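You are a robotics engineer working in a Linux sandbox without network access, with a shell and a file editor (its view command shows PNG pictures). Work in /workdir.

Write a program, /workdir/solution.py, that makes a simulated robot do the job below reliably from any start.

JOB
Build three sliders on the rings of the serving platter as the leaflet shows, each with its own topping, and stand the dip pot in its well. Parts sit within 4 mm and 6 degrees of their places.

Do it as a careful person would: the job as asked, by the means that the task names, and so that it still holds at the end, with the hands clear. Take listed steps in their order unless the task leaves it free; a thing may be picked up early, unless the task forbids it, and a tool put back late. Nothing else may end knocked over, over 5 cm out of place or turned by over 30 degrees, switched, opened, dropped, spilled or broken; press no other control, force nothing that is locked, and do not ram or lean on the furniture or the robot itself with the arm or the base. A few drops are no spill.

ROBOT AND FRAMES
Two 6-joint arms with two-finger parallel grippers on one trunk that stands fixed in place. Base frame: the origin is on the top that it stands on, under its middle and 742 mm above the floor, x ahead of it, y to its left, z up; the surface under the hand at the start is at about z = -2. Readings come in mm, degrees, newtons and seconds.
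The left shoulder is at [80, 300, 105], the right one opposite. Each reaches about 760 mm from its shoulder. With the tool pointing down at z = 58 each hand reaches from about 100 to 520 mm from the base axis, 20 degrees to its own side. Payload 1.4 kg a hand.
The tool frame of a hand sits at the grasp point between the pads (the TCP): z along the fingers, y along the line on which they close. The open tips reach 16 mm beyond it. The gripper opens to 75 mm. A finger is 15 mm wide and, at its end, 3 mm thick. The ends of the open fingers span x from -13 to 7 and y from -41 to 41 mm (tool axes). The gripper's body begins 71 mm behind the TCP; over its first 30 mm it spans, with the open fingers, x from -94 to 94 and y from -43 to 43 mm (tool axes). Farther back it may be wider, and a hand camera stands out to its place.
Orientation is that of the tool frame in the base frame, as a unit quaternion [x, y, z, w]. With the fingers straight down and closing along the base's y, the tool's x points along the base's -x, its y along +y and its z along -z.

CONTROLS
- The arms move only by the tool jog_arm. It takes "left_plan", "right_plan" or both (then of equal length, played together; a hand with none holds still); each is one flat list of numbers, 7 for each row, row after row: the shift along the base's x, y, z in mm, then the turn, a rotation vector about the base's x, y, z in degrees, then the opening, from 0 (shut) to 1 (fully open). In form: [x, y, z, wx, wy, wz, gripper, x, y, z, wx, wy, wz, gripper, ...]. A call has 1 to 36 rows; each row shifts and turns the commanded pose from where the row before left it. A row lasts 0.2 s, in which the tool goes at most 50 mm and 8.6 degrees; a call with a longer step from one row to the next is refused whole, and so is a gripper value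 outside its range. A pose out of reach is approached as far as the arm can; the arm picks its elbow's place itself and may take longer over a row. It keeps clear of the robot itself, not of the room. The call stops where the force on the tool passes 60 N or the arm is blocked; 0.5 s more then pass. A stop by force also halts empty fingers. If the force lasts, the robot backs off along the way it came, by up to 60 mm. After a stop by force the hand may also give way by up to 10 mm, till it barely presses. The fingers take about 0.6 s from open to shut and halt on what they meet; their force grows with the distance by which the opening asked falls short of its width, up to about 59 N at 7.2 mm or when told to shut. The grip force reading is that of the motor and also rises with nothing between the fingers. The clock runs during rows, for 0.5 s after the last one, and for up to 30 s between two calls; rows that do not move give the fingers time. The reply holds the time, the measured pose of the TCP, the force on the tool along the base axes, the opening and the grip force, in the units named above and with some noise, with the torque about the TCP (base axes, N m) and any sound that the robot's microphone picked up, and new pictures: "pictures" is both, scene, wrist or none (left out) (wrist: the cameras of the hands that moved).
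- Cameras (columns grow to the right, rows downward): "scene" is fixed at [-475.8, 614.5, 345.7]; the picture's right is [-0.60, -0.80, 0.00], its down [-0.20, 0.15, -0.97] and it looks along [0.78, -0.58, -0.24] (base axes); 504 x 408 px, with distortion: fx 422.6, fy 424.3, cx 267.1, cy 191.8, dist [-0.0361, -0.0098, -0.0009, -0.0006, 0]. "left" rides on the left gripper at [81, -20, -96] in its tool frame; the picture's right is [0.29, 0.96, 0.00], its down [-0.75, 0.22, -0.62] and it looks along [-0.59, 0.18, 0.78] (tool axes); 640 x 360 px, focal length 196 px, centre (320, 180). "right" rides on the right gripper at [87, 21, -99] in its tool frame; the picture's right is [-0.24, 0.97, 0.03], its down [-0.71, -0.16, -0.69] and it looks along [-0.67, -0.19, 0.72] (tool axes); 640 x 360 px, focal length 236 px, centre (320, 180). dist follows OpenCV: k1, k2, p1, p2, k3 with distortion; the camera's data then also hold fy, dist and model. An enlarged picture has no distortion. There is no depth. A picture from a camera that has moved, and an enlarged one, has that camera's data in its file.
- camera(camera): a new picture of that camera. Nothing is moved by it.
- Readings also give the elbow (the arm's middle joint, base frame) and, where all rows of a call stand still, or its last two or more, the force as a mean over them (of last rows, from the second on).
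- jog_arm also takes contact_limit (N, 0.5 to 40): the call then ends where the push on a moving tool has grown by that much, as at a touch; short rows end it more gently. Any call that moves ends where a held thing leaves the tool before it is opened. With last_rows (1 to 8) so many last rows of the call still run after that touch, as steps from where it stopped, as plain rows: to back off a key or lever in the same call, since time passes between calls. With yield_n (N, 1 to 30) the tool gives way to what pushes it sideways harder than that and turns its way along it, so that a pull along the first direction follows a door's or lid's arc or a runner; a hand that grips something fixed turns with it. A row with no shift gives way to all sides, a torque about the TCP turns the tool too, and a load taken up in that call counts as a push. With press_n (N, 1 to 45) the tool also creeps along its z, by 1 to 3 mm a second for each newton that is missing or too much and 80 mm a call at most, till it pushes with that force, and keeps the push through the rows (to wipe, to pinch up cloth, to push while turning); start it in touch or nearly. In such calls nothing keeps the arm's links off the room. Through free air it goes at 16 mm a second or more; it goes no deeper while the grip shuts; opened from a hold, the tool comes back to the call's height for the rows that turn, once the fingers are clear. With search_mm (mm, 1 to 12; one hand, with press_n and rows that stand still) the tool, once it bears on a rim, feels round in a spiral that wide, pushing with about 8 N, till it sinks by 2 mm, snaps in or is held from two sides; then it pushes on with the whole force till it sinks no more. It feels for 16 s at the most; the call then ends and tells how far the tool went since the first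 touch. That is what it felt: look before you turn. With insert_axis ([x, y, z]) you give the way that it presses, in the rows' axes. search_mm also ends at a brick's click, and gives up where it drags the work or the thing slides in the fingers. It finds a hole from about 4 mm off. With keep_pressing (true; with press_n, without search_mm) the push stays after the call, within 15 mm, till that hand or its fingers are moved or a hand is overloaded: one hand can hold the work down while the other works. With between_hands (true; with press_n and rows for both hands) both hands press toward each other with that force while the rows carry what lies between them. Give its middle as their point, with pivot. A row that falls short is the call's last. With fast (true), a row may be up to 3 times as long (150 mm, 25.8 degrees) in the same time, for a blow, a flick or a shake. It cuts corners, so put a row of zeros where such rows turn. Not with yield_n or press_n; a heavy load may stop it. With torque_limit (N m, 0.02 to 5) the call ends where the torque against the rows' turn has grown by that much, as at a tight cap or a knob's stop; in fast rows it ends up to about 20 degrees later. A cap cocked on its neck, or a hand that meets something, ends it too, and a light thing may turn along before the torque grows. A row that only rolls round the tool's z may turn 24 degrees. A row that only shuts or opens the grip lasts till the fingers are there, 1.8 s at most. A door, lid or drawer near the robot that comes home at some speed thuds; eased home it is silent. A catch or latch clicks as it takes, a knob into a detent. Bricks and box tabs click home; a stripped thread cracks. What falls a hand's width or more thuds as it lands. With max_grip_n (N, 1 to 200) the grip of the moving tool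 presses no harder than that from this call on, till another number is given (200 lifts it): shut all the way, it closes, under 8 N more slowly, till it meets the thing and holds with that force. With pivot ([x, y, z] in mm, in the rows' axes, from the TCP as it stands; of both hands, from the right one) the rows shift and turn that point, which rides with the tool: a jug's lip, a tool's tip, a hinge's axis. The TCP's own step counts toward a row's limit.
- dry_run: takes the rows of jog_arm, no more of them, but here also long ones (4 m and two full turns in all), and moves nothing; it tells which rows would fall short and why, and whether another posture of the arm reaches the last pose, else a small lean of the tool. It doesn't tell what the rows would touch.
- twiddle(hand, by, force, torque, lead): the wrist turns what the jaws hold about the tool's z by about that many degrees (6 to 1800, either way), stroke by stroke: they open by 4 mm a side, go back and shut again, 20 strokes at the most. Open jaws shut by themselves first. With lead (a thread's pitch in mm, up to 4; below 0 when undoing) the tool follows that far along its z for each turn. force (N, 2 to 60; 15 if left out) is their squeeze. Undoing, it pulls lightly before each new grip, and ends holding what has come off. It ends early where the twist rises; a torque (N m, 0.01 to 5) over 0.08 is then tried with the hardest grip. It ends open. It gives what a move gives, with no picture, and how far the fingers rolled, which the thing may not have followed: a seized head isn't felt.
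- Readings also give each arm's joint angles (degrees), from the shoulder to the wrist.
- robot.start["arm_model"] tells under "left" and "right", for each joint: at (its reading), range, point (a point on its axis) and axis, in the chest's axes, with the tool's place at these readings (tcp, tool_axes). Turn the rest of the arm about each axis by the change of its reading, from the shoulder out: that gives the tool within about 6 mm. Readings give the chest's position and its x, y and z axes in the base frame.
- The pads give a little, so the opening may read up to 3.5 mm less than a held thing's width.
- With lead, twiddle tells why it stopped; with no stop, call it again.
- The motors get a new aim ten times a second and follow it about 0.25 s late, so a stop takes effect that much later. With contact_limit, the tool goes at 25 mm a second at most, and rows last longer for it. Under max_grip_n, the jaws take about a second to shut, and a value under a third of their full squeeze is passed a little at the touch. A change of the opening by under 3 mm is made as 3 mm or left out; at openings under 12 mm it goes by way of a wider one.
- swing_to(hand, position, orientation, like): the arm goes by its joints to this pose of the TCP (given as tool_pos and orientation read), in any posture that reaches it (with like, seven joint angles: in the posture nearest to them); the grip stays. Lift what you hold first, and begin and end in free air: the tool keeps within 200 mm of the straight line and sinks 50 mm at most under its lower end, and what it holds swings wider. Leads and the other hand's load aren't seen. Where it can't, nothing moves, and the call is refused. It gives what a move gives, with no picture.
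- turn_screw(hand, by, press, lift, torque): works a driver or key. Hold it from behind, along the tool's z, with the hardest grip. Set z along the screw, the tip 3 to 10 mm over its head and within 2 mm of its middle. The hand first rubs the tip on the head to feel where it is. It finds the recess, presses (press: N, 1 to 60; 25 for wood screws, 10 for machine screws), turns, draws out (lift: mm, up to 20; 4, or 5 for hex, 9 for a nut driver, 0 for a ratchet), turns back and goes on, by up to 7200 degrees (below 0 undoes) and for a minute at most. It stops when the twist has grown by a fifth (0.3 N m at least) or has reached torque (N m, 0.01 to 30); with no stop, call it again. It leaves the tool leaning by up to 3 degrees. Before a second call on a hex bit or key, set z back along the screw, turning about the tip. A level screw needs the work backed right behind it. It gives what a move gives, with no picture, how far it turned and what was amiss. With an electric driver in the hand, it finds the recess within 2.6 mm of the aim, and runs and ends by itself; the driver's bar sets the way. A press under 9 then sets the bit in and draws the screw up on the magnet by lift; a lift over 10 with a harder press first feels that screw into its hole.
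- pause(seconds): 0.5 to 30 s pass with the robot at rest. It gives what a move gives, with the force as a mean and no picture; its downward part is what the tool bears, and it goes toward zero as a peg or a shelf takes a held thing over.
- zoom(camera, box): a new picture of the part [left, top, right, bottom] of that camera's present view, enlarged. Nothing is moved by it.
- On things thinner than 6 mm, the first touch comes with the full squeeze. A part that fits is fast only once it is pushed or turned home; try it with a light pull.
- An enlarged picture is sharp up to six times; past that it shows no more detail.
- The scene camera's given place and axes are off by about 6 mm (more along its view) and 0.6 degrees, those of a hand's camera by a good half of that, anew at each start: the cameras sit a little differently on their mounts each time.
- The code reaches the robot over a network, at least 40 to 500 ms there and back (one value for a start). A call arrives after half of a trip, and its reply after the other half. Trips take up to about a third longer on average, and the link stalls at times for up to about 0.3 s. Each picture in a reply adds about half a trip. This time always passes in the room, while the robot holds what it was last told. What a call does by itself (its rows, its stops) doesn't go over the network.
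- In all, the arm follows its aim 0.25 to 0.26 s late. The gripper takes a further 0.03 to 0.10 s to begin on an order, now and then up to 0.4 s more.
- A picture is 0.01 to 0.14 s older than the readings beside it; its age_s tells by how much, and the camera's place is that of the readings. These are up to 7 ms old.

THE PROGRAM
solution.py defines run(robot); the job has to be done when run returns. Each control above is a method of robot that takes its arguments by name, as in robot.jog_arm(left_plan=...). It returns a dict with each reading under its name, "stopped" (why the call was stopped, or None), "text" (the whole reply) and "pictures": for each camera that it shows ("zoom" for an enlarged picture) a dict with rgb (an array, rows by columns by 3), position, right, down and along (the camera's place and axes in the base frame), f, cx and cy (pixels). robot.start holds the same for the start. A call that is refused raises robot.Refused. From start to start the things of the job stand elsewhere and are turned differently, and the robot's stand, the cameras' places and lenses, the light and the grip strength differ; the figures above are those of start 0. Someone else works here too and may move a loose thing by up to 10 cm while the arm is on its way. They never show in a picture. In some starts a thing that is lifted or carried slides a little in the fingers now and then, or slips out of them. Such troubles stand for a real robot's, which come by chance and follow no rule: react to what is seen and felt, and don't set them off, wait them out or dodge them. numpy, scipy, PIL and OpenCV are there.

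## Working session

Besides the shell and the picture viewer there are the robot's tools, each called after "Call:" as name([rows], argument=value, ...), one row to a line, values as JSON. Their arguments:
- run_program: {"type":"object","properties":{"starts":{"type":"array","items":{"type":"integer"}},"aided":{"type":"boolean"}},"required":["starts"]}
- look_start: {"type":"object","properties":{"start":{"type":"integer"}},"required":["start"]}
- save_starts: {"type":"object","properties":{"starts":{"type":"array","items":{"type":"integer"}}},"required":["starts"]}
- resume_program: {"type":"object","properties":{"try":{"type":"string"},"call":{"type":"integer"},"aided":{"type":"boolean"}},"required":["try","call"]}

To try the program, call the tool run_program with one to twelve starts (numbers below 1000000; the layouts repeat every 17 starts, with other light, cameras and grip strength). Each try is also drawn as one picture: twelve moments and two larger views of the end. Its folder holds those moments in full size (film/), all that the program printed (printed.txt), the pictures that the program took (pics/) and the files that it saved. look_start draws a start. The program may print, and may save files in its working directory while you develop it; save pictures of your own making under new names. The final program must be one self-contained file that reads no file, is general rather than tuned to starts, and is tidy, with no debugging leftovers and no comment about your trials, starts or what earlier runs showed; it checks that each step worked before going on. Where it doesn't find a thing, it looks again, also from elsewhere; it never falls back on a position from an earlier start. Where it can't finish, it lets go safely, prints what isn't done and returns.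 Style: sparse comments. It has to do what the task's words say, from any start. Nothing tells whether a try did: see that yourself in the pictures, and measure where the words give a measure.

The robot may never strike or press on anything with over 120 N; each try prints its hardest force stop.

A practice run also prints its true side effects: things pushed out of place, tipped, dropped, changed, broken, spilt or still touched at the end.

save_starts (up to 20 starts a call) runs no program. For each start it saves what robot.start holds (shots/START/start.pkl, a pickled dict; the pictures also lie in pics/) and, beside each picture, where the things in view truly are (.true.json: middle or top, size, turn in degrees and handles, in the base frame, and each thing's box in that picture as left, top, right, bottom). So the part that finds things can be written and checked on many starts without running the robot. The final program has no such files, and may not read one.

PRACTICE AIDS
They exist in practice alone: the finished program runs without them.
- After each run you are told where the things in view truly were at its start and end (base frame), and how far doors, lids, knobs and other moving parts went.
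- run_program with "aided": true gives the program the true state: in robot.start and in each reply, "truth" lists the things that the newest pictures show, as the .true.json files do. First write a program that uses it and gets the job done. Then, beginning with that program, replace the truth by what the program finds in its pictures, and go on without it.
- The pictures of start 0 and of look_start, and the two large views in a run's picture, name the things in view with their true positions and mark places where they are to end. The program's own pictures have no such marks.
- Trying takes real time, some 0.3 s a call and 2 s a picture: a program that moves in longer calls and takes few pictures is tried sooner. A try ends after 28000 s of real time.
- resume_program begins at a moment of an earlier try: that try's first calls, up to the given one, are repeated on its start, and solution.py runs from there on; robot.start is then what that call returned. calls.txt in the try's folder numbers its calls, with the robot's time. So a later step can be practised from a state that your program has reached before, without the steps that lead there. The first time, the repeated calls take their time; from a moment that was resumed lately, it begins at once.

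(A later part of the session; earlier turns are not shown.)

Call:
run_program(starts=[489,482,480,370], aided=true)

```text
start 489: the program ran to its end; ended at 1027 s after 832 calls; force stops 0; side effects: none; picture: runs/049_start489/film.png
truly, at the start (base frame, mm): serving platter middle [274.0, 179.0, 0.0], turned 171.0 degrees; bottom bun middle [255.0, -236.0, 3.0], turned -117.0 degrees; fried patty middle [442.0, 510.0, 2.0], turned -97.0 degrees; tomato slice middle [337.0, 532.0, 0.0], turned -7.0 degrees; sesame top bun middle [361.0, -152.0, 9.0], turned -139.0 degrees; bottom bun middle [322.0, 453.0, 3.0], turned 153.0 degrees; fried patty middle [433.0, 430.0, 2.0], turned -47.0 degrees; onion slice middle [244.0, -306.0, 0.0], turned -48.0 degrees; sesame top bun middle [376.0, -232.0, 9.0], turned 114.0 degrees; bottom bun middle [332.0, 355.0, 3.0], turned 67.0 degrees; fried patty middle [423.0, 350.0, 2.0], turned 3.0 degrees; pineapple slice middle [266.0, -147.0, 0.0], turned 2.0 degrees; sesame top bun middle [503.0, 346.0, 9.0], turned 105.0 degrees; dip pot middle [355.0, -303.0, 13.0], turned 34.0 degrees; cream tray middle [341.0, -238.0, -3.0], turned -98.0 degrees; white tray middle [419.0, 432.0, -3.0], turned -97.0 degrees
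truly, at the end (base frame, mm): serving platter middle [274.0, 179.0, 0.0], turned 171.0 degrees; bottom bun middle [279.0, 209.0, 17.0], turned -109.0 degrees; fried patty middle [374.0, 196.0, 31.0], turned 176.0 degrees; tomato slice middle [374.0, 196.0, 43.0], turned -95.0 degrees; sesame top bun middle [376.0, 195.0, 62.0], turned -123.0 degrees; bottom bun middle [376.0, 194.0, 17.0], turned 130.0 degrees; fried patty middle [279.0, 209.0, 32.0], turned -68.0 degrees; onion slice middle [279.0, 209.0, 44.0], turned 47.0 degrees; sesame top bun middle [184.0, 225.0, 63.0], turned -21.0 degrees; bottom bun middle [185.0, 224.0, 17.0], turned -135.0 degrees; fried patty middle [184.0, 224.0, 32.0], turned 0.0 degrees; pineapple slice middle [184.0, 225.0, 44.0], turned 52.0 degrees; sesame top bun middle [279.0, 210.0, 62.0], turned 77.0 degrees; dip pot middle [221.0, 142.0, 21.0], turned -66.0 degrees; cream tray middle [341.0, -238.0, -3.0], turned -98.0 degrees; white tray middle [419.0, 432.0, -3.0], turned -97.0 degrees
The platter is complete.

start 482: the program ran to its end; ended at 970 s after 750 calls; force stops 0; side effects: none; picture: runs/049_start482/film.png
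truly, at the start (base frame, mm): serving platter middle [242.0, 42.0, 5.0], turned -8.0 degrees; bottom bun middle [249.0, 431.0, 8.0], turned 130.0 degrees; fried patty middle [361.0, 443.0, 7.0], turned -88.0 degrees; tomato slice middle [284.0, 350.0, 5.0], turned -59.0 degrees; sesame top bun middle [448.0, 296.0, 14.0], turned 179.0 degrees; bottom bun middle [307.0, -324.0, 8.0], turned 99.0 degrees; fried patty middle [365.0, 361.0, 7.0], turned -38.0 degrees; onion slice middle [307.0, -398.0, 5.0], turned -47.0 degrees; sesame top bun middle [410.0, -330.0, 14.0], turned -55.0 degrees; bottom bun middle [255.0, 278.0, 8.0], turned -147.0 degrees; fried patty middle [368.0, 278.0, 7.0], turned 12.0 degrees; pineapple slice middle [328.0, -235.0, 6.0], turned 3.0 degrees; sesame top bun middle [402.0, -419.0, 14.0], turned 159.0 degrees; dip pot middle [422.0, -256.0, 18.0], turned 32.0 degrees; cream tray middle [405.0, -328.0, 2.0], turned -97.0 degrees; white tray middle [350.0, 360.0, 2.0], turned -88.0 degrees
truly, at the end (base frame, mm): serving platter middle [242.0, 42.0, 5.0], turned -8.0 degrees; bottom bun middle [237.0, 10.0, 22.0], turned 40.0 degrees; fried patty middle [237.0, 10.0, 37.0], turned 160.0 degrees; sesame top bun middle [237.0, 10.0, 68.0], turned 121.0 degrees; bottom bun middle [141.0, 24.0, 22.0], turned -10.0 degrees; fried patty middle [141.0, 24.0, 37.0], turned -91.0 degrees; onion slice middle [237.0, 10.0, 49.0], turned 23.0 degrees; sesame top bun middle [140.0, 24.0, 68.0], turned -98.0 degrees; bottom bun middle [335.0, -4.0, 22.0], turned 172.0 degrees; fried patty middle [335.0, -4.0, 37.0], turned -27.0 degrees; pineapple slice middle [335.0, -2.0, 49.0], turned -5.0 degrees; sesame top bun middle [334.0, -1.0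, 69.0], turned -85.0 degrees; dip pot middle [295.0, 79.0, 26.0], turned -97.0 degrees; white tray middle [350.0, 360.0, 2.0], turned -88.0 degrees; cream tray middle [405.0, -328.0, 2.0], turned -97.0 degrees; napkin middle [341.0, 618.0, 22.0], its own corners [[377.0, 665.0, -3.0], [217.0, 632.0, 5.0], [374.0, 550.0, 32.0], [464.0, 577.0, -1.0]], 21% lying open
The platter is complete.

start 480: the program ran to its end; ended at 1252 s after 739 calls; force stops 0; side effects: none; picture: runs/049_start480/film.png
truly, at the start (base frame, mm): serving platter middle [303.0, 52.0, 8.0], turned 85.0 degrees; bottom bun middle [316.0, 468.0, 11.0], turned -94.0 degrees; fried patty middle [398.0, 478.0, 10.0], turned -90.0 degrees; tomato slice middle [283.0, 313.0, 8.0], turned -115.0 degrees; sesame top bun middle [386.0, -179.0, 17.0], turned -92.0 degrees; bottom bun middle [295.0, 385.0, 11.0], turned -111.0 degrees; fried patty middle [398.0, 398.0, 10.0], turned -40.0 degrees; onion slice middle [290.0, -327.0, 8.0], turned -42.0 degrees; sesame top bun middle [377.0, -252.0, 17.0], turned -86.0 degrees; bottom bun middle [285.0, -253.0, 11.0], turned 175.0 degrees; fried patty middle [398.0, 318.0, 10.0], turned 10.0 degrees; pineapple slice middle [295.0, -167.0, 8.0], turned 8.0 degrees; sesame top bun middle [364.0, -332.0, 17.0], turned 117.0 degrees; dip pot middle [480.0, 321.0, 21.0], turned 145.0 degrees; cream tray middle [378.0, -250.0, 5.0], turned -92.0 degrees; white tray middle [383.0, 398.0, 5.0], turned -90.0 degrees
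truly, at the end (base frame, mm): serving platter middle [303.0, 52.0, 8.0], turned 85.0 degrees; bottom bun middle [342.0, 144.0, 25.0], turned -155.0 degrees; fried patty middle [342.0, 144.0, 40.0], turned 164.0 degrees; tomato slice middle [327.0, -48.0, 51.0], turned 154.0 degrees; sesame top bun middle [342.0, 145.0, 71.0], turned -84.0 degrees; bottom bun middle [325.0, -48.0, 25.0], turned 83.0 degrees; fried patty middle [325.0, -48.0, 39.0], turned -98.0 degrees; onion slice middle [333.0, 50.0, 51.0], turned 16.0 degrees; sesame top bun middle [332.0, 49.0, 70.0], turned 136.0 degrees; bottom bun middle [334.0, 49.0, 25.0], turned -145.0 degrees; fried patty middle [334.0, 49.0, 40.0], turned -25.0 degrees; pineapple slice middle [342.0, 146.0, 52.0], turned 43.0 degrees; sesame top bun middle [326.0, -46.0, 70.0], turned -153.0 degrees; dip pot middle [263.0, 103.0, 29.0], turned -161.0 degrees; white tray middle [384.0, 398.0, 5.0], turned -90.0 degrees; cream tray middle [377.0, -252.0, 5.0], turned -92.0 degrees
The platter is complete.

start 370: the program ran to its end; ended at 1189 s after 850 calls; force stops 0; side effects: none; picture: runs/049_start370/film.png
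truly, at the start (base frame, mm): serving platter middle [274.0, 179.0, 0.0], turned 171.0 degrees; bottom bun middle [255.0, -236.0, 3.0], turned -117.0 degrees; fried patty middle [442.0, 510.0, 2.0], turned -97.0 degrees; tomato slice middle [337.0, 532.0, 0.0], turned -7.0 degrees; sesame top bun middle [361.0, -152.0, 9.0], turned -139.0 degrees; bottom bun middle [322.0, 453.0, 3.0], turned 153.0 degrees; fried patty middle [433.0, 430.0, 2.0], turned -47.0 degrees; onion slice middle [244.0, -306.0, 0.0], turned -48.0 degrees; sesame top bun middle [376.0, -232.0, 9.0], turned 114.0 degrees; bottom bun middle [332.0, 355.0, 3.0], turned 67.0 degrees; fried patty middle [423.0, 350.0, 2.0], turned 3.0 degrees; pineapple slice middle [266.0, -147.0, 0.0], turned 2.0 degrees; sesame top bun middle [503.0, 346.0, 9.0], turned 105.0 degrees; dip pot middle [355.0, -303.0, 13.0], turned 34.0 degrees; cream tray middle [341.0, -238.0, -3.0], turned -98.0 degrees; white tray middle [419.0, 432.0, -3.0], turned -97.0 degrees
truly, at the end (base frame, mm): serving platter middle [274.0, 179.0, 0.0], turned 171.0 degrees; fried patty middle [374.0, 195.0, 31.0], turned 176.0 degrees; tomato slice middle [373.0, 194.0, 43.0], turned -105.0 degrees; sesame top bun middle [374.0, 194.0, 62.0], turned 86.0 degrees; bottom bun middle [185.0, 223.0, 17.0], turned 122.0 degrees; fried patty middle [185.0, 224.0, 32.0], turned -46.0 degrees; onion slice middle [279.0, 211.0, 44.0], turned 46.0 degrees; sesame top bun middle [278.0, 210.0, 62.0], turned -159.0 degrees; bottom bun middle [375.0, 195.0, 17.0], turned -164.0 degrees; fried patty middle [280.0, 210.0, 32.0], turned -16.0 degrees; pineapple slice middle [184.0, 224.0, 44.0], turned 67.0 degrees; sesame top bun middle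 [183.0, 225.0, 63.0], turned 99.0 degrees; dip pot middle [218.0, 142.0, 21.0], turned -53.0 degrees; cream tray middle [339.0, -232.0, -3.0], turned -98.0 degrees; white tray middle [419.0, 432.0, -3.0], turned -97.0 degrees; napkin middle [448.0, 680.0, 17.0], its own corners [[490.0, 722.0, -8.0], [327.0, 710.0, -1.0], [471.0, 608.0, 27.0], [564.0, 623.0, -7.0]], 21% lying open
The platter is complete.
```

```bash
cd /workdir && export OMP_NUM_THREADS=1 OPENBLAS_NUM_THREADS=1 && python dev/ev.py runs/049_* | tail -30; for d in runs/049_*; do echo $d; grep -E '!!|INJECT|found|slid|Stopped' $d/out.txt | cut -c1-150; done
```

```text
049_start370 | The platter is complete. | plans 27 stock 1 moved 0 found 6 shift 0 !! 5 notseen 0 t 1188.9
      bot 0.2 fri 0.8 tom 2.1 ses 1.4 | bot 2.1 fri 1.1 oni 0.7 ses 1.0 | bot 3.1 fri 2.4 pin 1.7 ses 0.5 | dip 1.3
049_start480 | The platter is complete. | plans 22 stock 1 moved 0 found 4 shift 0 !! 2 notseen 0 t 1251.9
      bot 1.6 fri 1.6 tom 1.6 ses 0.7 | bot 0.4 fri 0.4 oni 1.5 ses 2.4 | bot 1.5 fri 1.5 pin 1.1 ses 0.8 | dip 0.9
049_start482 | The platter is complete. | plans 23 stock 1 moved 0 found 3 shift 0 !! 5 notseen 0 t 969.9
      bot 0.2 fri 0.2 tom 0.2 ses 1.2 | bot 0.8 fri 0.8 oni 0.8 ses 0.8 | bot 1.4 fri 1.4 pin 1.4 ses 2.0 | dip 1.5
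049_start489 | The platter is complete. | plans 26 stock 1 moved 1 found 3 shift 0 !! 0 notseen 0 t 1027.4
      bot 1.7 fri 1.2 tom 1.2 ses 1.2 | bot 1.3 fri 1.3 oni 1.3 ses 0.3 | bot 2.4 fri 1.7 pin 1.0 ses 1.0 | dip 2.0
runs/049_start370
PLAN INJECT flip dip pot 0 [343.6 203.9  12.8] [-50.1 -26.7  -0. ]
PLAN INJECT done
   found overturned dip pot [342.8 201.    6.5] [0.1 0.  1. ]
PLAN INJECT flip bottom bun 0 [278.3 -20.7  -6.2] [-31.7 202.  -17.9]
PLAN INJECT done
   found overturned bottom bun [280.  -19.7 -11.3] [-0.1  0.1  1. ]
   !! stopped in row 17 (right hand): the held thing left the tool; the commanded pose is now the measured one []
   !! lift first 10.83553690384737 57.28271585622527
   found overturned bottom bun [400.3 295.9  18.3] [0. 0. 1.]
   found bottom bun [344.1 -43.9  -5.6] [-0. -0.  1.]
PLAN INJECT flip top bun 0 [154.8 -30.7  -5.5] [ 89.3 230.2 -17.8]
PLAN INJECT done
   found overturned top bun [154.4 -32.8  -3.1] [0.  0.1 1. ]
   !! stopped in row 3 (right hand): the held thing left the tool; the commanded pose is now the measured one []
   !! lift first 13.23059361828963 43.25779800776376
   found overturned top bun [158.2 -33.   -4.1] [0.  0.2 1. ]
   !! None [('left hand out of reach, approached as far as the arm can', "row 3 (row 3: the arm can't take that pose from this posture; short by 6.0 m
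runs/049_start480
PLAN INJECT flip dip pot 0 [ 183.6 -197.1   -0. ] [-263.4  108.1  -18. ]
   !! None [('left hand out of reach, approached as far as the arm can', "row 3 (row 3: the arm can't take that pose from this posture; short by 7.0 m
PLAN INJECT done
   found overturned dip pot [ 185.1 -192.7   -3. ] [0. 0. 1.]
PLAN INJECT flip bottom bun 0 [ 462.1 -324.3    3.5] [-367.8 -184.4  -14.1]
PLAN INJECT done
   found overturned bottom bun [ 462.6 -324.4    0.3] [-0.1 -0.1  1. ]
PLAN INJECT flip top bun 0 [435.7 225.    1.6] [ 185.1 -113.   -18. ]
   slid
PLAN INJECT done
   found overturned top bun [435.5 227.    7.9] [ 0.  -0.1  1. ]
   !! stopped in row 2 (right hand): the held thing left the tool; the commanded pose is now the measured one []
   found top bun [ 306.  -257.     1.4] [0.1 0.1 1. ]
runs/049_start482
PLAN INJECT flip dip pot 0 [207.   75.8  16.6] [-46.9  27.3   0. ]
   slid
   !! None [('right hand out of reach, approached as far as the arm can', "row 3 (row 3: the arm can't take that pose from this posture; short by 6.0 
PLAN INJECT done
   found overturned dip pot [205.8  75.5  11.2] [ 0. -0.  1.]
PLAN INJECT flip bottom bun 0 [341.5  -4.5  16.2] [ 99.1 -33.8   0. ]
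   slid
PLAN INJECT done
   found overturned bottom bun [333.9   4.7  25.6] [-0.  -0.1  1. ]
   !! doubt dip pot [303.5  79.7   9.7]
PLAN INJECT flip top bun 0 [337.7 296.    2.2] [ 51.1 265.3 -13.6]
   !! stopped in row 3 (left hand): the held thing left the tool; the commanded pose is now the measured one []
   !! lift first 15.135087698269146 57.58631201662309
PLAN INJECT done
   found overturned top bun [335.9 297.1   4.9] [ 0. -0.  1.]
   !! None [('left hand out of reach, approached as far as the arm can', "row 3 (row 3: the arm can't take that pose from this posture; short by 7.0 m
   slid
runs/049_start489
PLAN INJECT flip dip pot 0 [264.5 -26.   -6.5] [ -2.1 213.9 -17.9]
PLAN INJECT done
   found overturned dip pot [257.9 -21.5  -9.1] [ 0. -0.  1.]
PLAN INJECT flip bottom bun 0 [215.8 -55.5  -6.2] [ 29.4 247.9 -17.8]
   slid
PLAN INJECT done
   found overturned bottom bun [217.4 -53.7 -10.9] [-0.   0.1  1. ]
PLAN INJECT flip top bun 0 [162.  -14.8  -6.2] [ 85.2 213.6 -17.8]
PLAN INJECT done
   found overturned top bun [162.2 -16.1  -3.1] [0.  0.1 1. ]
```

```bash
cd /workdir && cat dev/src/a_head.py dev/src/b_vision.py
```

```text
"""Build three sliders on the serving platter and stand the dip pot in its well.

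The hand cameras fit the outlines of the parts and the platter. All fits go into one
adjustment that finds the things, their common size and the errors of the arms together.
"""
from copy import copy
from itertools import combinations, product
from types import SimpleNamespace

import cv2
import numpy as np
from numpy.linalg import inv, norm, solve
from scipy.ndimage import gaussian_filter1d, median_filter
from scipy.optimize import least_squares, linear_sum_assignment
from scipy.spatial.transform import Rotation

DEG = np.pi / 180
UP = np.array([0., 0., 1.])
DOWN = np.diag([-1., 1., -1.])

# Shapes in mm at nominal size, as (radius, height) from the foot up.
PROFILE = {
    'dip pot': [(21.5, 0), (23, 2), (26, 35), (25.2, 36)],
    'bottom bun': [(26.5, 0), (28.5, 2.5), (29, 6), (29, 14.5), (28.3, 16)],
    'patty': [(25, 0), (27.1, 2), (27.6, 5), (27.6, 9), (27.1, 12), (25, 14)],
    'tomato': [(24.8, 0), (25.8, 2), (25.8, 8), (24.8, 10)],
    'onion': [(23.8, 0), (24.8, 2), (24.8, 8), (23.8, 10)],
    'pineapple': [(26.5, 0), (27.2, 1.5), (27.2, 9.5), (26.5, 11)],
    'top bun': [(28.2, 0), (29, 2.5), (29, 8.5), (27.4, 14), (23.8, 19.2), (18.8, 23.2), (12, 26.2), (4, 28)],
}
KINDS = list(PROFILE)
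# A part that lies upside down after a fall counts as a kind of its own, unless its two faces are alike.
OVERTURNED = {'overturned ' + kind: kind for kind in ('dip pot', 'bottom bun', 'top bun')}
PROFILE |= {name: [(r, PROFILE[kind][-1][1] - z) for r, z in PROFILE[kind][::-1]] for name, kind in OVERTURNED.items()}
HEIGHT = {kind: shape[-1][1] for kind, shape in PROFILE.items()}
RADIUS = {kind: max(shape)[0] for kind, shape in PROFILE.items()}
RIM = {'dip pot': (23.8, 35.3), 'bottom bun': (29, 14.4), 'tomato': (25.2, 10), 'onion': (22.6, 10),
       'pineapple': (26.5, 11), 'overturned dip pot': (21.9, 35.5), 'overturned bottom bun': (28.3, 15.2),
       'overturned top bun': (28.4, 27.5)}
# The height at which a thing shows its roundest outline.
WAIST = {'ring': 0, 'dip pot': 34, 'bottom bun': 14, 'patty': 8, 'tomato': 8, 'onion': 8, 'pineapple': 8,
         'top bun': 12, 'overturned dip pot': 35, 'overturned bottom bun': 10, 'overturned top bun': 26}
SAUCE = (23.2, 29)
STACK_BASE = {'step': (28, 2.5), 'line': (28.6, 15.3)}
TRAY, TRAY_FLOOR, TRAY_RIM = np.array([162.5, 132.5, 0.]), 3.8, 12.

# Mean and spread of each kind's features in oddity().
LOOKS = {
    'dip pot': ([4.15, 0.71, 0.85, -2.87, -0.09, 0.03], [0.3, 0.05, 0.3, 0.3, 0.13, 0.1]),
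    'bottom bun': ([5.1, 0.55, -0.38, -2.64, 0.06, -0.25], [0.22, 0.07, 0.33, 0.16, 0.15, 0.1]),
    'patty': ([4.45, 0.67, 0.5, -2.0, -0.42, 0.25], [0.26, 0.045, 0.25, 0.2, 0.18, 0.12]),
    'tomato': ([5.05, 0.73, 1.53, -2.05, -0.34, 0.46], [0.22, 0.075, 0.27, 0.25, 0.2, 0.22]),
    'onion': ([5.1, 0.29, 0.57, -2.54, -0.11, -0.05], [0.21, 0.11, 0.32, 0.43, 0.22, 0.1]),
    'pineapple': ([5.2, 0.72, -1.2, -1.15, -1.5, -0.09], [0.22, 0.07, 0.45, 0.24, 0.22, 0.14]),
    'top bun': ([4.77, 0.65, 0.54, -2.22, 1.45, -0.28], [0.25, 0.07, 0.35, 0.24, 0.38, 0.13]),
    'overturned dip pot': ([5.1, 0.23, -0.2, -3.2, -0.12, 0.01], [0.26, 0.1, 0.35, 0.3, 0.22, 0.08]),
    'overturned bottom bun': ([4.95, 0.74, 0.1, -3.28, 0.0, -0.03], [0.22, 0.07, 0.35, 0.22, 0.15, 0.09]),
    'overturned top bun': ([5.13, 0.56, -0.45, -2.72, 0.16, -0.28], [0.22, 0.07, 0.35, 0.17, 0.17, 0.11]),
}

# The platter's frame lies in the middle of its top.
BOARD, BOARD_HEIGHT = np.array([150., 80., 0.]), 18.
RINGS, RING_RADIUS = np.array([[-98., -32, 0], [0, -32, 0], [98, -32, 0]]), 33.3
WELL, WELL_RADIUS, WELL_DEPTH = np.array([49., 45, 0]), 24.5, 6.

# The leaflet: the pot first, then these layers, each listed from the ring farthest from the well.
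LAYERS = [['bottom bun'] * 3, ['patty'] * 3, ['tomato', 'onion', 'pineapple'], ['top bun'] * 3]
STEPS = [('dip pot', WELL - WELL_DEPTH * UP)] + [
    (layer[ring], RINGS[ring] + sum(HEIGHT[below[ring]] for below in LAYERS[:n]) * UP)
    for n, layer in enumerate(LAYERS) for ring in range(3)]
KIT = [kind for kind, _ in STEPS]

# Sections of a finger in the tool frame: z, least x, greatest x, thickness.
FINGER = [(16, -7, 4.3, 2.6), (-8, -27, 3.3, 8), (-20, -38, 5, 13), (-40, -70, 8, 20), (-50, -95, 9, 23),
          (-62, -95, 9, 25)]
PAD, TIPS = 0.7, np.array([0., 0., 16.])


def rot(v):
    return cv2.Rodrigues(np.array(v, float))[0]


def rotvec(R):
    return cv2.Rodrigues(np.array(R, float))[0][:, 0]


def skew(v):
    return np.array([[0, -v[2], v[1]], [v[2], 0, -v[0]], [-v[1], v[0], 0]])


def lever(v):
    """Maps a small shift and turn at one point to those at a point v away."""
    M = np.eye(6)
    M[:3, 3:] = -skew(v)
    return M


def twice(R):
    M = np.zeros((6, 6))
    M[:3, :3] = M[3:, 3:] = R
    return M


def lean(axis):
    """The least rotation that takes the vertical to this axis."""
    v = np.cross(UP, axis)
    return rot(v / (norm(v) + 1e-12) * np.arctan2(norm(v), axis[2]))


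def apart(a, b):
    return norm(a[..., :2] - b[..., :2], axis=-1)


def circle(radius, z, n):
    a = (np.arange(n) + 0.5) * 2 * np.pi / n
    e = np.column_stack([np.cos(a), np.sin(a), 0 * a])
    return e * radius + z * UP, np.cross(UP, e)


def either_way_up(kinds):
    return kinds + [name for name, kind in OVERTURNED.items() if kind in kinds]


def finger(width, side):
    return np.array([[[x, side * (width / 2 + PAD + y), z] for x, y in ((a, 0), (b, 0), (b, t), (a, t))]
                     for z, a, b, t in FINGER])


CLOUD = {kind: np.vstack([circle(r, z, 72)[0] for r, z in shape]) for kind, shape in PROFILE.items()}


class Unfinished(Exception):
    pass


class View:
    """A hand camera's picture, with the camera's pose and a map of what hides what."""

    def __init__(self, picture):
        self.image = picture['rgb'].astype(np.float32)
        self.f, self.centre = picture['f'], np.array([picture['cx'], picture['cy']]) - 0.5
        self.p = np.array(picture['position'], float)
        self.R = rot(rotvec(np.column_stack([picture['right'], picture['down'], picture['along']])))
        self.cover = np.zeros(self.image.shape[:2], np.uint8)

    def project(self, X):
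        d = (X - self.p) @ self.R
        return self.centre + self.f * d[..., :2] / np.maximum(d[..., 2:], 5.)

    def sample(self, u, image=None):
        u = np.float32(u)
        return cv2.remap(self.image if image is None else image, u[..., 0], u[..., 1], cv2.INTER_LINEAR,
                         borderMode=cv2.BORDER_REPLICATE)

    def sees(self, u, rank=200):
        u = np.float32(u)
        return cv2.remap(self.cover, u[..., 0], u[..., 1], cv2.INTER_NEAREST,
                         borderValue=255).reshape(u.shape[:-1]) <= rank

    def hide(self, X, rank):
        if ((X - self.p) @ self.R[:, 2]).min() > 10:
            hull = cv2.convexHull(np.int32(np.rint(self.project(X))))
            cv2.fillConvexPoly(self.cover, hull, rank)
            cv2.polylines(self.cover, [hull], True, rank, int(self.f / 70))


def tones(rgb):
    v = np.log(rgb + 12)
    return np.stack([np.log(rgb.mean(-1) + 12), v[..., 0] - v[..., 1], v[..., 1] - v[..., 2]], -1)


def directions(rgb, faint):
    """Per pixel, the direction of its edge as a doubled angle, near unit length where the edge is not faint."""
    smooth = cv2.GaussianBlur(tones(rgb), (0, 0), 1) * np.float32([1, 2.5, 2.5])
    gx, gy = cv2.Sobel(smooth, -1, 1, 0) / 8, cv2.Sobel(smooth, -1, 0, 1) / 8
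    a, b = (gx * gx - gy * gy).sum(-1), (2 * gx * gy).sum(-1)
    return np.dstack([a, b]) / (np.hypot(a, b) + faint ** 2)[..., None]


def circles(view, z, centre, half, radii, least):
    """Centres of round outlines on a level plane, best first."""
    cell = 2.
    t = np.arange(-half, half + 1, cell)
    X = np.stack(np.broadcast_arrays(centre[0] + t[None], centre[1] + t[:, None], z), -1)
    u = view.project(X)
    free = np.float32(view.sees(u))
    a, b = directions(view.sample(u), 0.03).transpose(2, 0, 1) * free
    n = int(max(radii) / cell) + 4
    y, x = np.mgrid[-n:n + 1, -n:n + 1] * cell
    angle, best = 2 * np.arctan2(y, x), 0
    for radius in radii:
        k = np.exp(-0.5 * ((np.hypot(x, y) - radius) / 1.6) ** 2)
        k /= k.sum()
        score = cv2.filter2D(a, -1, k * np.cos(angle)) + cv2.filter2D(b, -1, k * np.sin(angle))
        best = np.maximum(best, score / np.maximum(cv2.filter2D(free, -1, k), 0.75))
    peaks = (best >= cv2.dilate(best, np.ones((19, 19)))) & (best > least)
    return X[peaks][np.argsort(-best[peaks])]


def outline(view, kind, p, R, size, resting):
    """Points, tangents and types of the edges that a thing shows, in its own frame."""
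    eye = solve(R, view.p - p) / size
    if kind == 'ring':
        edges = [(*circle(RING_RADIUS, 0, 48), 'line')]
    elif kind == 'stack':
        near = circle(1, 0, 96)[0] @ eye > 0.3 * norm(eye[:2])
        edges = [(*np.array(circle(*arc, 96))[:, near], name) for name, arc in STACK_BASE.items()]
    elif kind == 'platter':
        P, T = circle(1, 0, 48)
        edges = [(c + RING_RADIUS * P, T, 'line') for c in RINGS] + [(WELL + WELL_RADIUS * P, T, 'wood')]
        corners = BOARD * [[-1, -1, 0], [1, -1, 0], [1, 1, 0], [-1, 1, 0]]
        for a, b in zip(corners, np.roll(corners, -1, 0)):
            t = np.linspace(0.04, 0.96, int(norm(b - a) / 12))[:, None]
            edges.append((a + t * (b - a), (b - a) / 300 + 0 * t, 'wood'))
    else:
        P = CLOUD[kind]
        u = view.project(p + size * P @ R.T)
        hull = cv2.convexHull(np.float32(u), returnPoints=False)[:, 0]
        hull = np.r_[hull, hull[0]]
        way = np.r_[0, np.cumsum(norm(np.diff(u[hull], axis=0), axis=1))]
        t = (np.arange(72) / 72 + [[-0.006], [0], [0.006]]) % 1 * way[-1]
        before, here, after = np.stack([np.interp(t, way, P[hull, k]) for k in range(3)], -1)
        pale = {'bottom bun': here[:, 2] > 15, 'top bun': resting & (here[:, 2] < 7),
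                'overturned top bun': here[:, 2] > 26}.get(kind, 'pot' in kind)
        edges = [(here, (after - before) / 2, np.where(pale, 'step', 'colour'))]
        if kind in RIM:
            radius, z = RIM[kind]
            Q, T = circle(radius, z, 64)
            shown = (Q[:, :2] @ eye[:2] > radius * (radius + 0.25 * norm(eye))) | (kind == 'onion')
            if kind == 'dip pot':
                drop = (eye[2] - SAUCE[1]) / max(eye[2] - z, 1)
                shown = norm((eye + (Q - eye) * drop)[:, :2], axis=1) < SAUCE[0]
                S = circle(*SAUCE, 64)[0]
                inside = norm((eye + (S - eye) / drop)[:, :2], axis=1) < radius
                edges.append((S[inside], T[inside], 'colour'))
            edges.append((Q[shown], T[shown], 'step'))
    return (np.vstack([e[0] for e in edges]), np.vstack([e[1] for e in edges]),
            np.concatenate([np.full(len(e[0]), e[2]) for e in edges]))


def edge_strength(view, u, normal, types, step, count, width):
    """Edge strength across an outline, plain and as a share between 0 and 1."""
    at = u[:, None] + (np.arange(-count - 8, count + 9) * step[:, None])[..., None] * normal[:, None]
    side = (normal[:, ::-1] * [1, -1] * width[:, None])[:, None]
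    strip = np.mean([view.sample(at + k * side) for k in (-1, -0.5, 0, 0.5, 1)], 0)
    mean = gaussian_filter1d(strip, 3, axis=1) + 12
    level = norm(mean, axis=2)
    change = 4 * gaussian_filter1d(strip, 1.6, axis=1, order=1)
    grey = (change * mean).sum(2) / level
    # Shadows change brightness alone, so food is outlined mostly by its change of hue.
    hue = np.maximum((change ** 2).sum(2) - grey ** 2, 0)
    edge = np.sqrt(9 * hue + (np.where(types == 'colour', 0.3, 1)[:, None] * grey) ** 2)
    light = gaussian_filter1d(strip.sum(2), 2, axis=1)
    flanks = np.roll(light, 8, 1), np.roll(light, -8, 1)
    ridge = (light - sum(flanks) / 2) * (light - np.maximum(*flanks) > 0.5 * abs(flanks[0] - flanks[1]))
    plain = np.where((types == 'line')[:, None], ridge, edge)
    return plain[:, 8:-8], (plain ** 2 / (plain ** 2 + (0.25 * level) ** 2))[:, 8:-8]


def fit(view, kind, p, R, size, reach=4., tilt=1.5, rank=200, resting=False):
    """Moves a thing's outline onto the edges near it. Gives None if too little of it is in view."""
    p0, R0 = p, R
    axes, depth = lean(p - view.p), reach
    if resting:
        axes[:, :2], depth = np.eye(3, 2), 2.5
    prior = np.eye(6) / (tilt * DEG) ** 2
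    prior[:3, :3] = inv(axes * np.array([reach, reach, 1.4 * depth]) ** 2 @ axes.T)
    prior[3:, 3:] += 1e6 * np.outer(R[:, 2], R[:, 2]) * (kind != 'platter')
    for stage, tolerance in enumerate([reach] + [3.] * (2 if tilt > 5 else 0) + [1.2 if resting else 2., 1.2, 0.8]):
        P, T, types = outline(view, kind, p, R, size, resting)
        X, T = p + size * P @ R.T, T @ R.T
        u, d = view.project(X), (X - view.p) @ view.R
        n = (view.project(X + T) - view.project(X - T))[:, ::-1] * [1, -1]
        n /= norm(n, axis=1)[:, None] + 1e-9
        shown = view.sees(u + 2.5 * n, rank) & view.sees(u - 2.5 * n, rank) & (d[:, 2] > 30)
        if shown.sum() < 20:
            return None
        X, u, d, n, types = X[shown], u[shown], d[shown], n[shown], types[shown]
        g = np.column_stack([n, -(n * d[:, :2]).sum(1) / d[:, 2]]) * (view.f / d[:, 2:]) @ view.R.T
        px = norm(g, axis=1)
        step, count, rows = np.maximum(0.3 * px, 0.5), int(5 * tolerance + 4), np.arange(len(u))
        plain, share = edge_strength(view, u, n, types, step, count, 1.2 * px)
        if stage == 0:
            t = np.linspace(-reach, reach, 2 * int(reach) + 1)
            shifts = np.stack(np.meshgrid(t, t, np.linspace(-depth, depth, 7)), -1).reshape(-1, 3) @ axes.T
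            k = np.clip(np.rint(shifts @ g.T / step).astype(int) + count, 0, 2 * count)
            p = p + shifts[np.argmax(share[rows, k].mean(1) - 0.02 * (shifts @ prior[:3, :3] * shifts).sum(1))]
            continue
        offset = np.arange(-count, count + 1) * step[:, None]
        limit = tolerance * np.maximum(px, 1.2)
        share[:, 1:-1] *= (plain[:, 1:-1] > plain[:, :-2]) & (plain[:, 1:-1] >= plain[:, 2:])
        k = 1 + (share * np.exp(-0.5 * (offset / limit[:, None] / 1.5) ** 2))[:, 1:-1].argmax(1)
        a, b, c = plain[rows, k - 1], plain[rows, k], plain[rows, k + 1]
        found = offset[rows, k] + step * np.clip(0.5 * (a - c) / np.minimum(a - 2 * b + c, -1e-9), -1, 1)
        weight = share[rows, k] * np.where(types == 'wood', 0.15, 1) / (0.4 ** 2 + (0.35 * px) ** 2)
        J = np.hstack([g, np.cross(X - p, g)])
        pull, x = prior @ np.r_[p - p0, rotvec(R @ inv(R0))], np.zeros(6)
        for _ in range(5):
            w = weight / (1 + ((found - J @ x) / limit / 0.7) ** 2) ** 2
            information = J.T @ (w[:, None] * J)
            x = solve(information + prior, J.T @ (w * found) - pull)
        p, R = p + x[:3], rot(x[3:]) @ R
    on_edge = (abs(found - J @ x) < 1.3 * limit) & (share[rows, k] > 0.2)
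    return SimpleNamespace(kind=kind, p=p, R=R, size=size, information=information, shown=shown.mean(),
                           points=u + found[:, None] * n, on_edge=on_edge,  #D
                           match=on_edge.mean(), evidence=share[rows, k] @ on_edge, resting=resting)


def fit_leaning(view, kind, p, R, size, rank=200):
    """The best fit for a part that may lean, begun from several leans about its top."""
    turns = [rot(np.array([x, y, 0]) * 9 * DEG) for x, y in ((0, 0), (1, 0), (-1, 0), (0, 1), (0, -1))]
    top = size * HEIGHT[kind] * R[:, 2]
    fits = [fit(view, kind, p + top - turn @ top, turn @ R, size, 8., 10., rank) for turn in turns]
    return max(filter(None, fits), key=lambda found: found.evidence, default=None)


def fit_widely(view, kind, p, R, size):
    """The best fit for a part that may be some centimetres to any side."""
    fits = [fit(view, kind, p + lean(p - view.p) @ [x, y, 0], R, size, 14., 6.)
            for x, y in product((-25, 0, 25), repeat=2)]
    return max(filter(None, fits), key=lambda found: found.evidence, default=None)


def oddity(view, found, rank=200):
    """How far the colour of a part's top and of its light and dark specks is from that of its kind, in spreads."""
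    radii = np.arange(3, 20, 2.)
    z = {'dip pot': 32 + 0 * radii, 'top bun': 28 - radii ** 2 / 85}.get(found.kind, HEIGHT[found.kind] + 0 * radii)
    P = np.vstack([circle(r, h, int(3 * r))[0] for r, h in zip(radii, z)])
    u = view.project(found.p + found.size * P @ found.R.T)
    u = u[view.sees(u, rank)]
    if len(u) < 120:
        return np.inf
    rgb = view.sample(u[None])[0]
    ground, colour = median_filter(rgb, (7, 1)), np.median(rgb, 0)
    dark, light = np.log(abs(np.percentile((rgb - ground) / (ground[:, :1] + 12), [6, 94], 0)) + 0.02)
    vivid = norm(tones(colour)[1:])
    features = np.array([np.log(colour[0] + 12), vivid / (0.4 + vivid), np.arcsinh(colour @ [1, -2, 1] / 40),
                         dark[0], light[1:].mean() - dark[0], light[0] - light[1]])
    mean, spread = LOOKS[found.kind]
    return norm((features - mean) / spread)


def likeness(view, found, rank=200):
    """Between 0 and 1: how well outline and colours agree with the kind that was fitted."""
    if found is None:
        return 0.
    shape = np.clip((found.match - 0.4) / 0.45, 0, 1)
    if found.kind == 'platter':
        return shape

    def band(radius, z):
        u = view.project(found.p + found.size * circle(radius, z, 48)[0] @ found.R.T)
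        return np.median(tones(view.sample(u[None])[0]), 0)

    if found.kind == 'ring':
        return shape * (norm(band(18, 0) - band(41, 0)) < 0.4)
    if found.kind == 'dip pot':
        shape *= np.clip((band(8, 32)[1] - band(25, 33)[1]) / 0.45, 0.1, 1)
    return shape / (1 + (oddity(view, found, rank) / 4.2) ** 6)


def confirmed(view, found, rank=200):
    """Whether a thing is where it was expected. Unlike likeness(), this puts up with shadow and glare."""
    if found is None or found.match < 0.55:
        return False
    return found.kind == 'platter' or (found.match > 0.85 and found.shown > 0.6) or oddity(view, found, rank) < 5.5


def find_tip(view, edges, X):
    """Slides the outline of a finger's end onto a map of edge directions. Gives the tip's pixel and a score."""
    u, points, expected = view.project(X), [], []
    hull = cv2.convexHull(np.float32(u), returnPoints=False)[:, 0]
    for a, b in zip(hull, np.roll(hull, -1)):
        if min(a, b) < 4:
            d = u[b] - u[a]
            count, angle = 16 if max(a, b) > 3 else int(norm(d) / 2) + 4, 2 * np.arctan2(-d[0], d[1])
            points += [u[a] + (i + 0.5) / count * d for i in range(count)]
            expected += [(np.cos(angle), np.sin(angle))] * count
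    best = np.zeros(2)
    for t in (np.arange(-48., 49), np.linspace(-1, 1, 17)):
        shifts = best + np.stack(np.meshgrid(t, t), -1).reshape(-1, 2)
        score = (view.sample(np.array(points) + shifts[:, None], edges) * expected).sum(2).mean(1)
        best = shifts[score.argmax()]
    return view.project(X[:4].mean(0)) + best, score.max()


def fingertips(views, width):
    """How far the camera sits from its stated place, from the open tips in views given in the tool frame."""
    view, edges = views[0], np.mean([directions(view.image, 0.05) for view in views], 0)
    ends, shift = np.array([finger(width, side)[:2].reshape(-1, 3) for side in (-1, 1)]), np.zeros(3)
    for _ in range(3):
        seen, scores = zip(*(find_tip(view, edges, X - shift) for X in ends))
        result = least_squares(lambda d: (view.project(ends[:, :4].mean(1) - d) - seen).ravel(), shift)
        shift = result.x / max(1, norm(result.x) / 25)
    print('      tip residual', result.fun, np.round(scores, 2).tolist())  #D
    return shift, min(scores) * (abs(result.fun).max() < 9 and norm(result.x) < 25)
```

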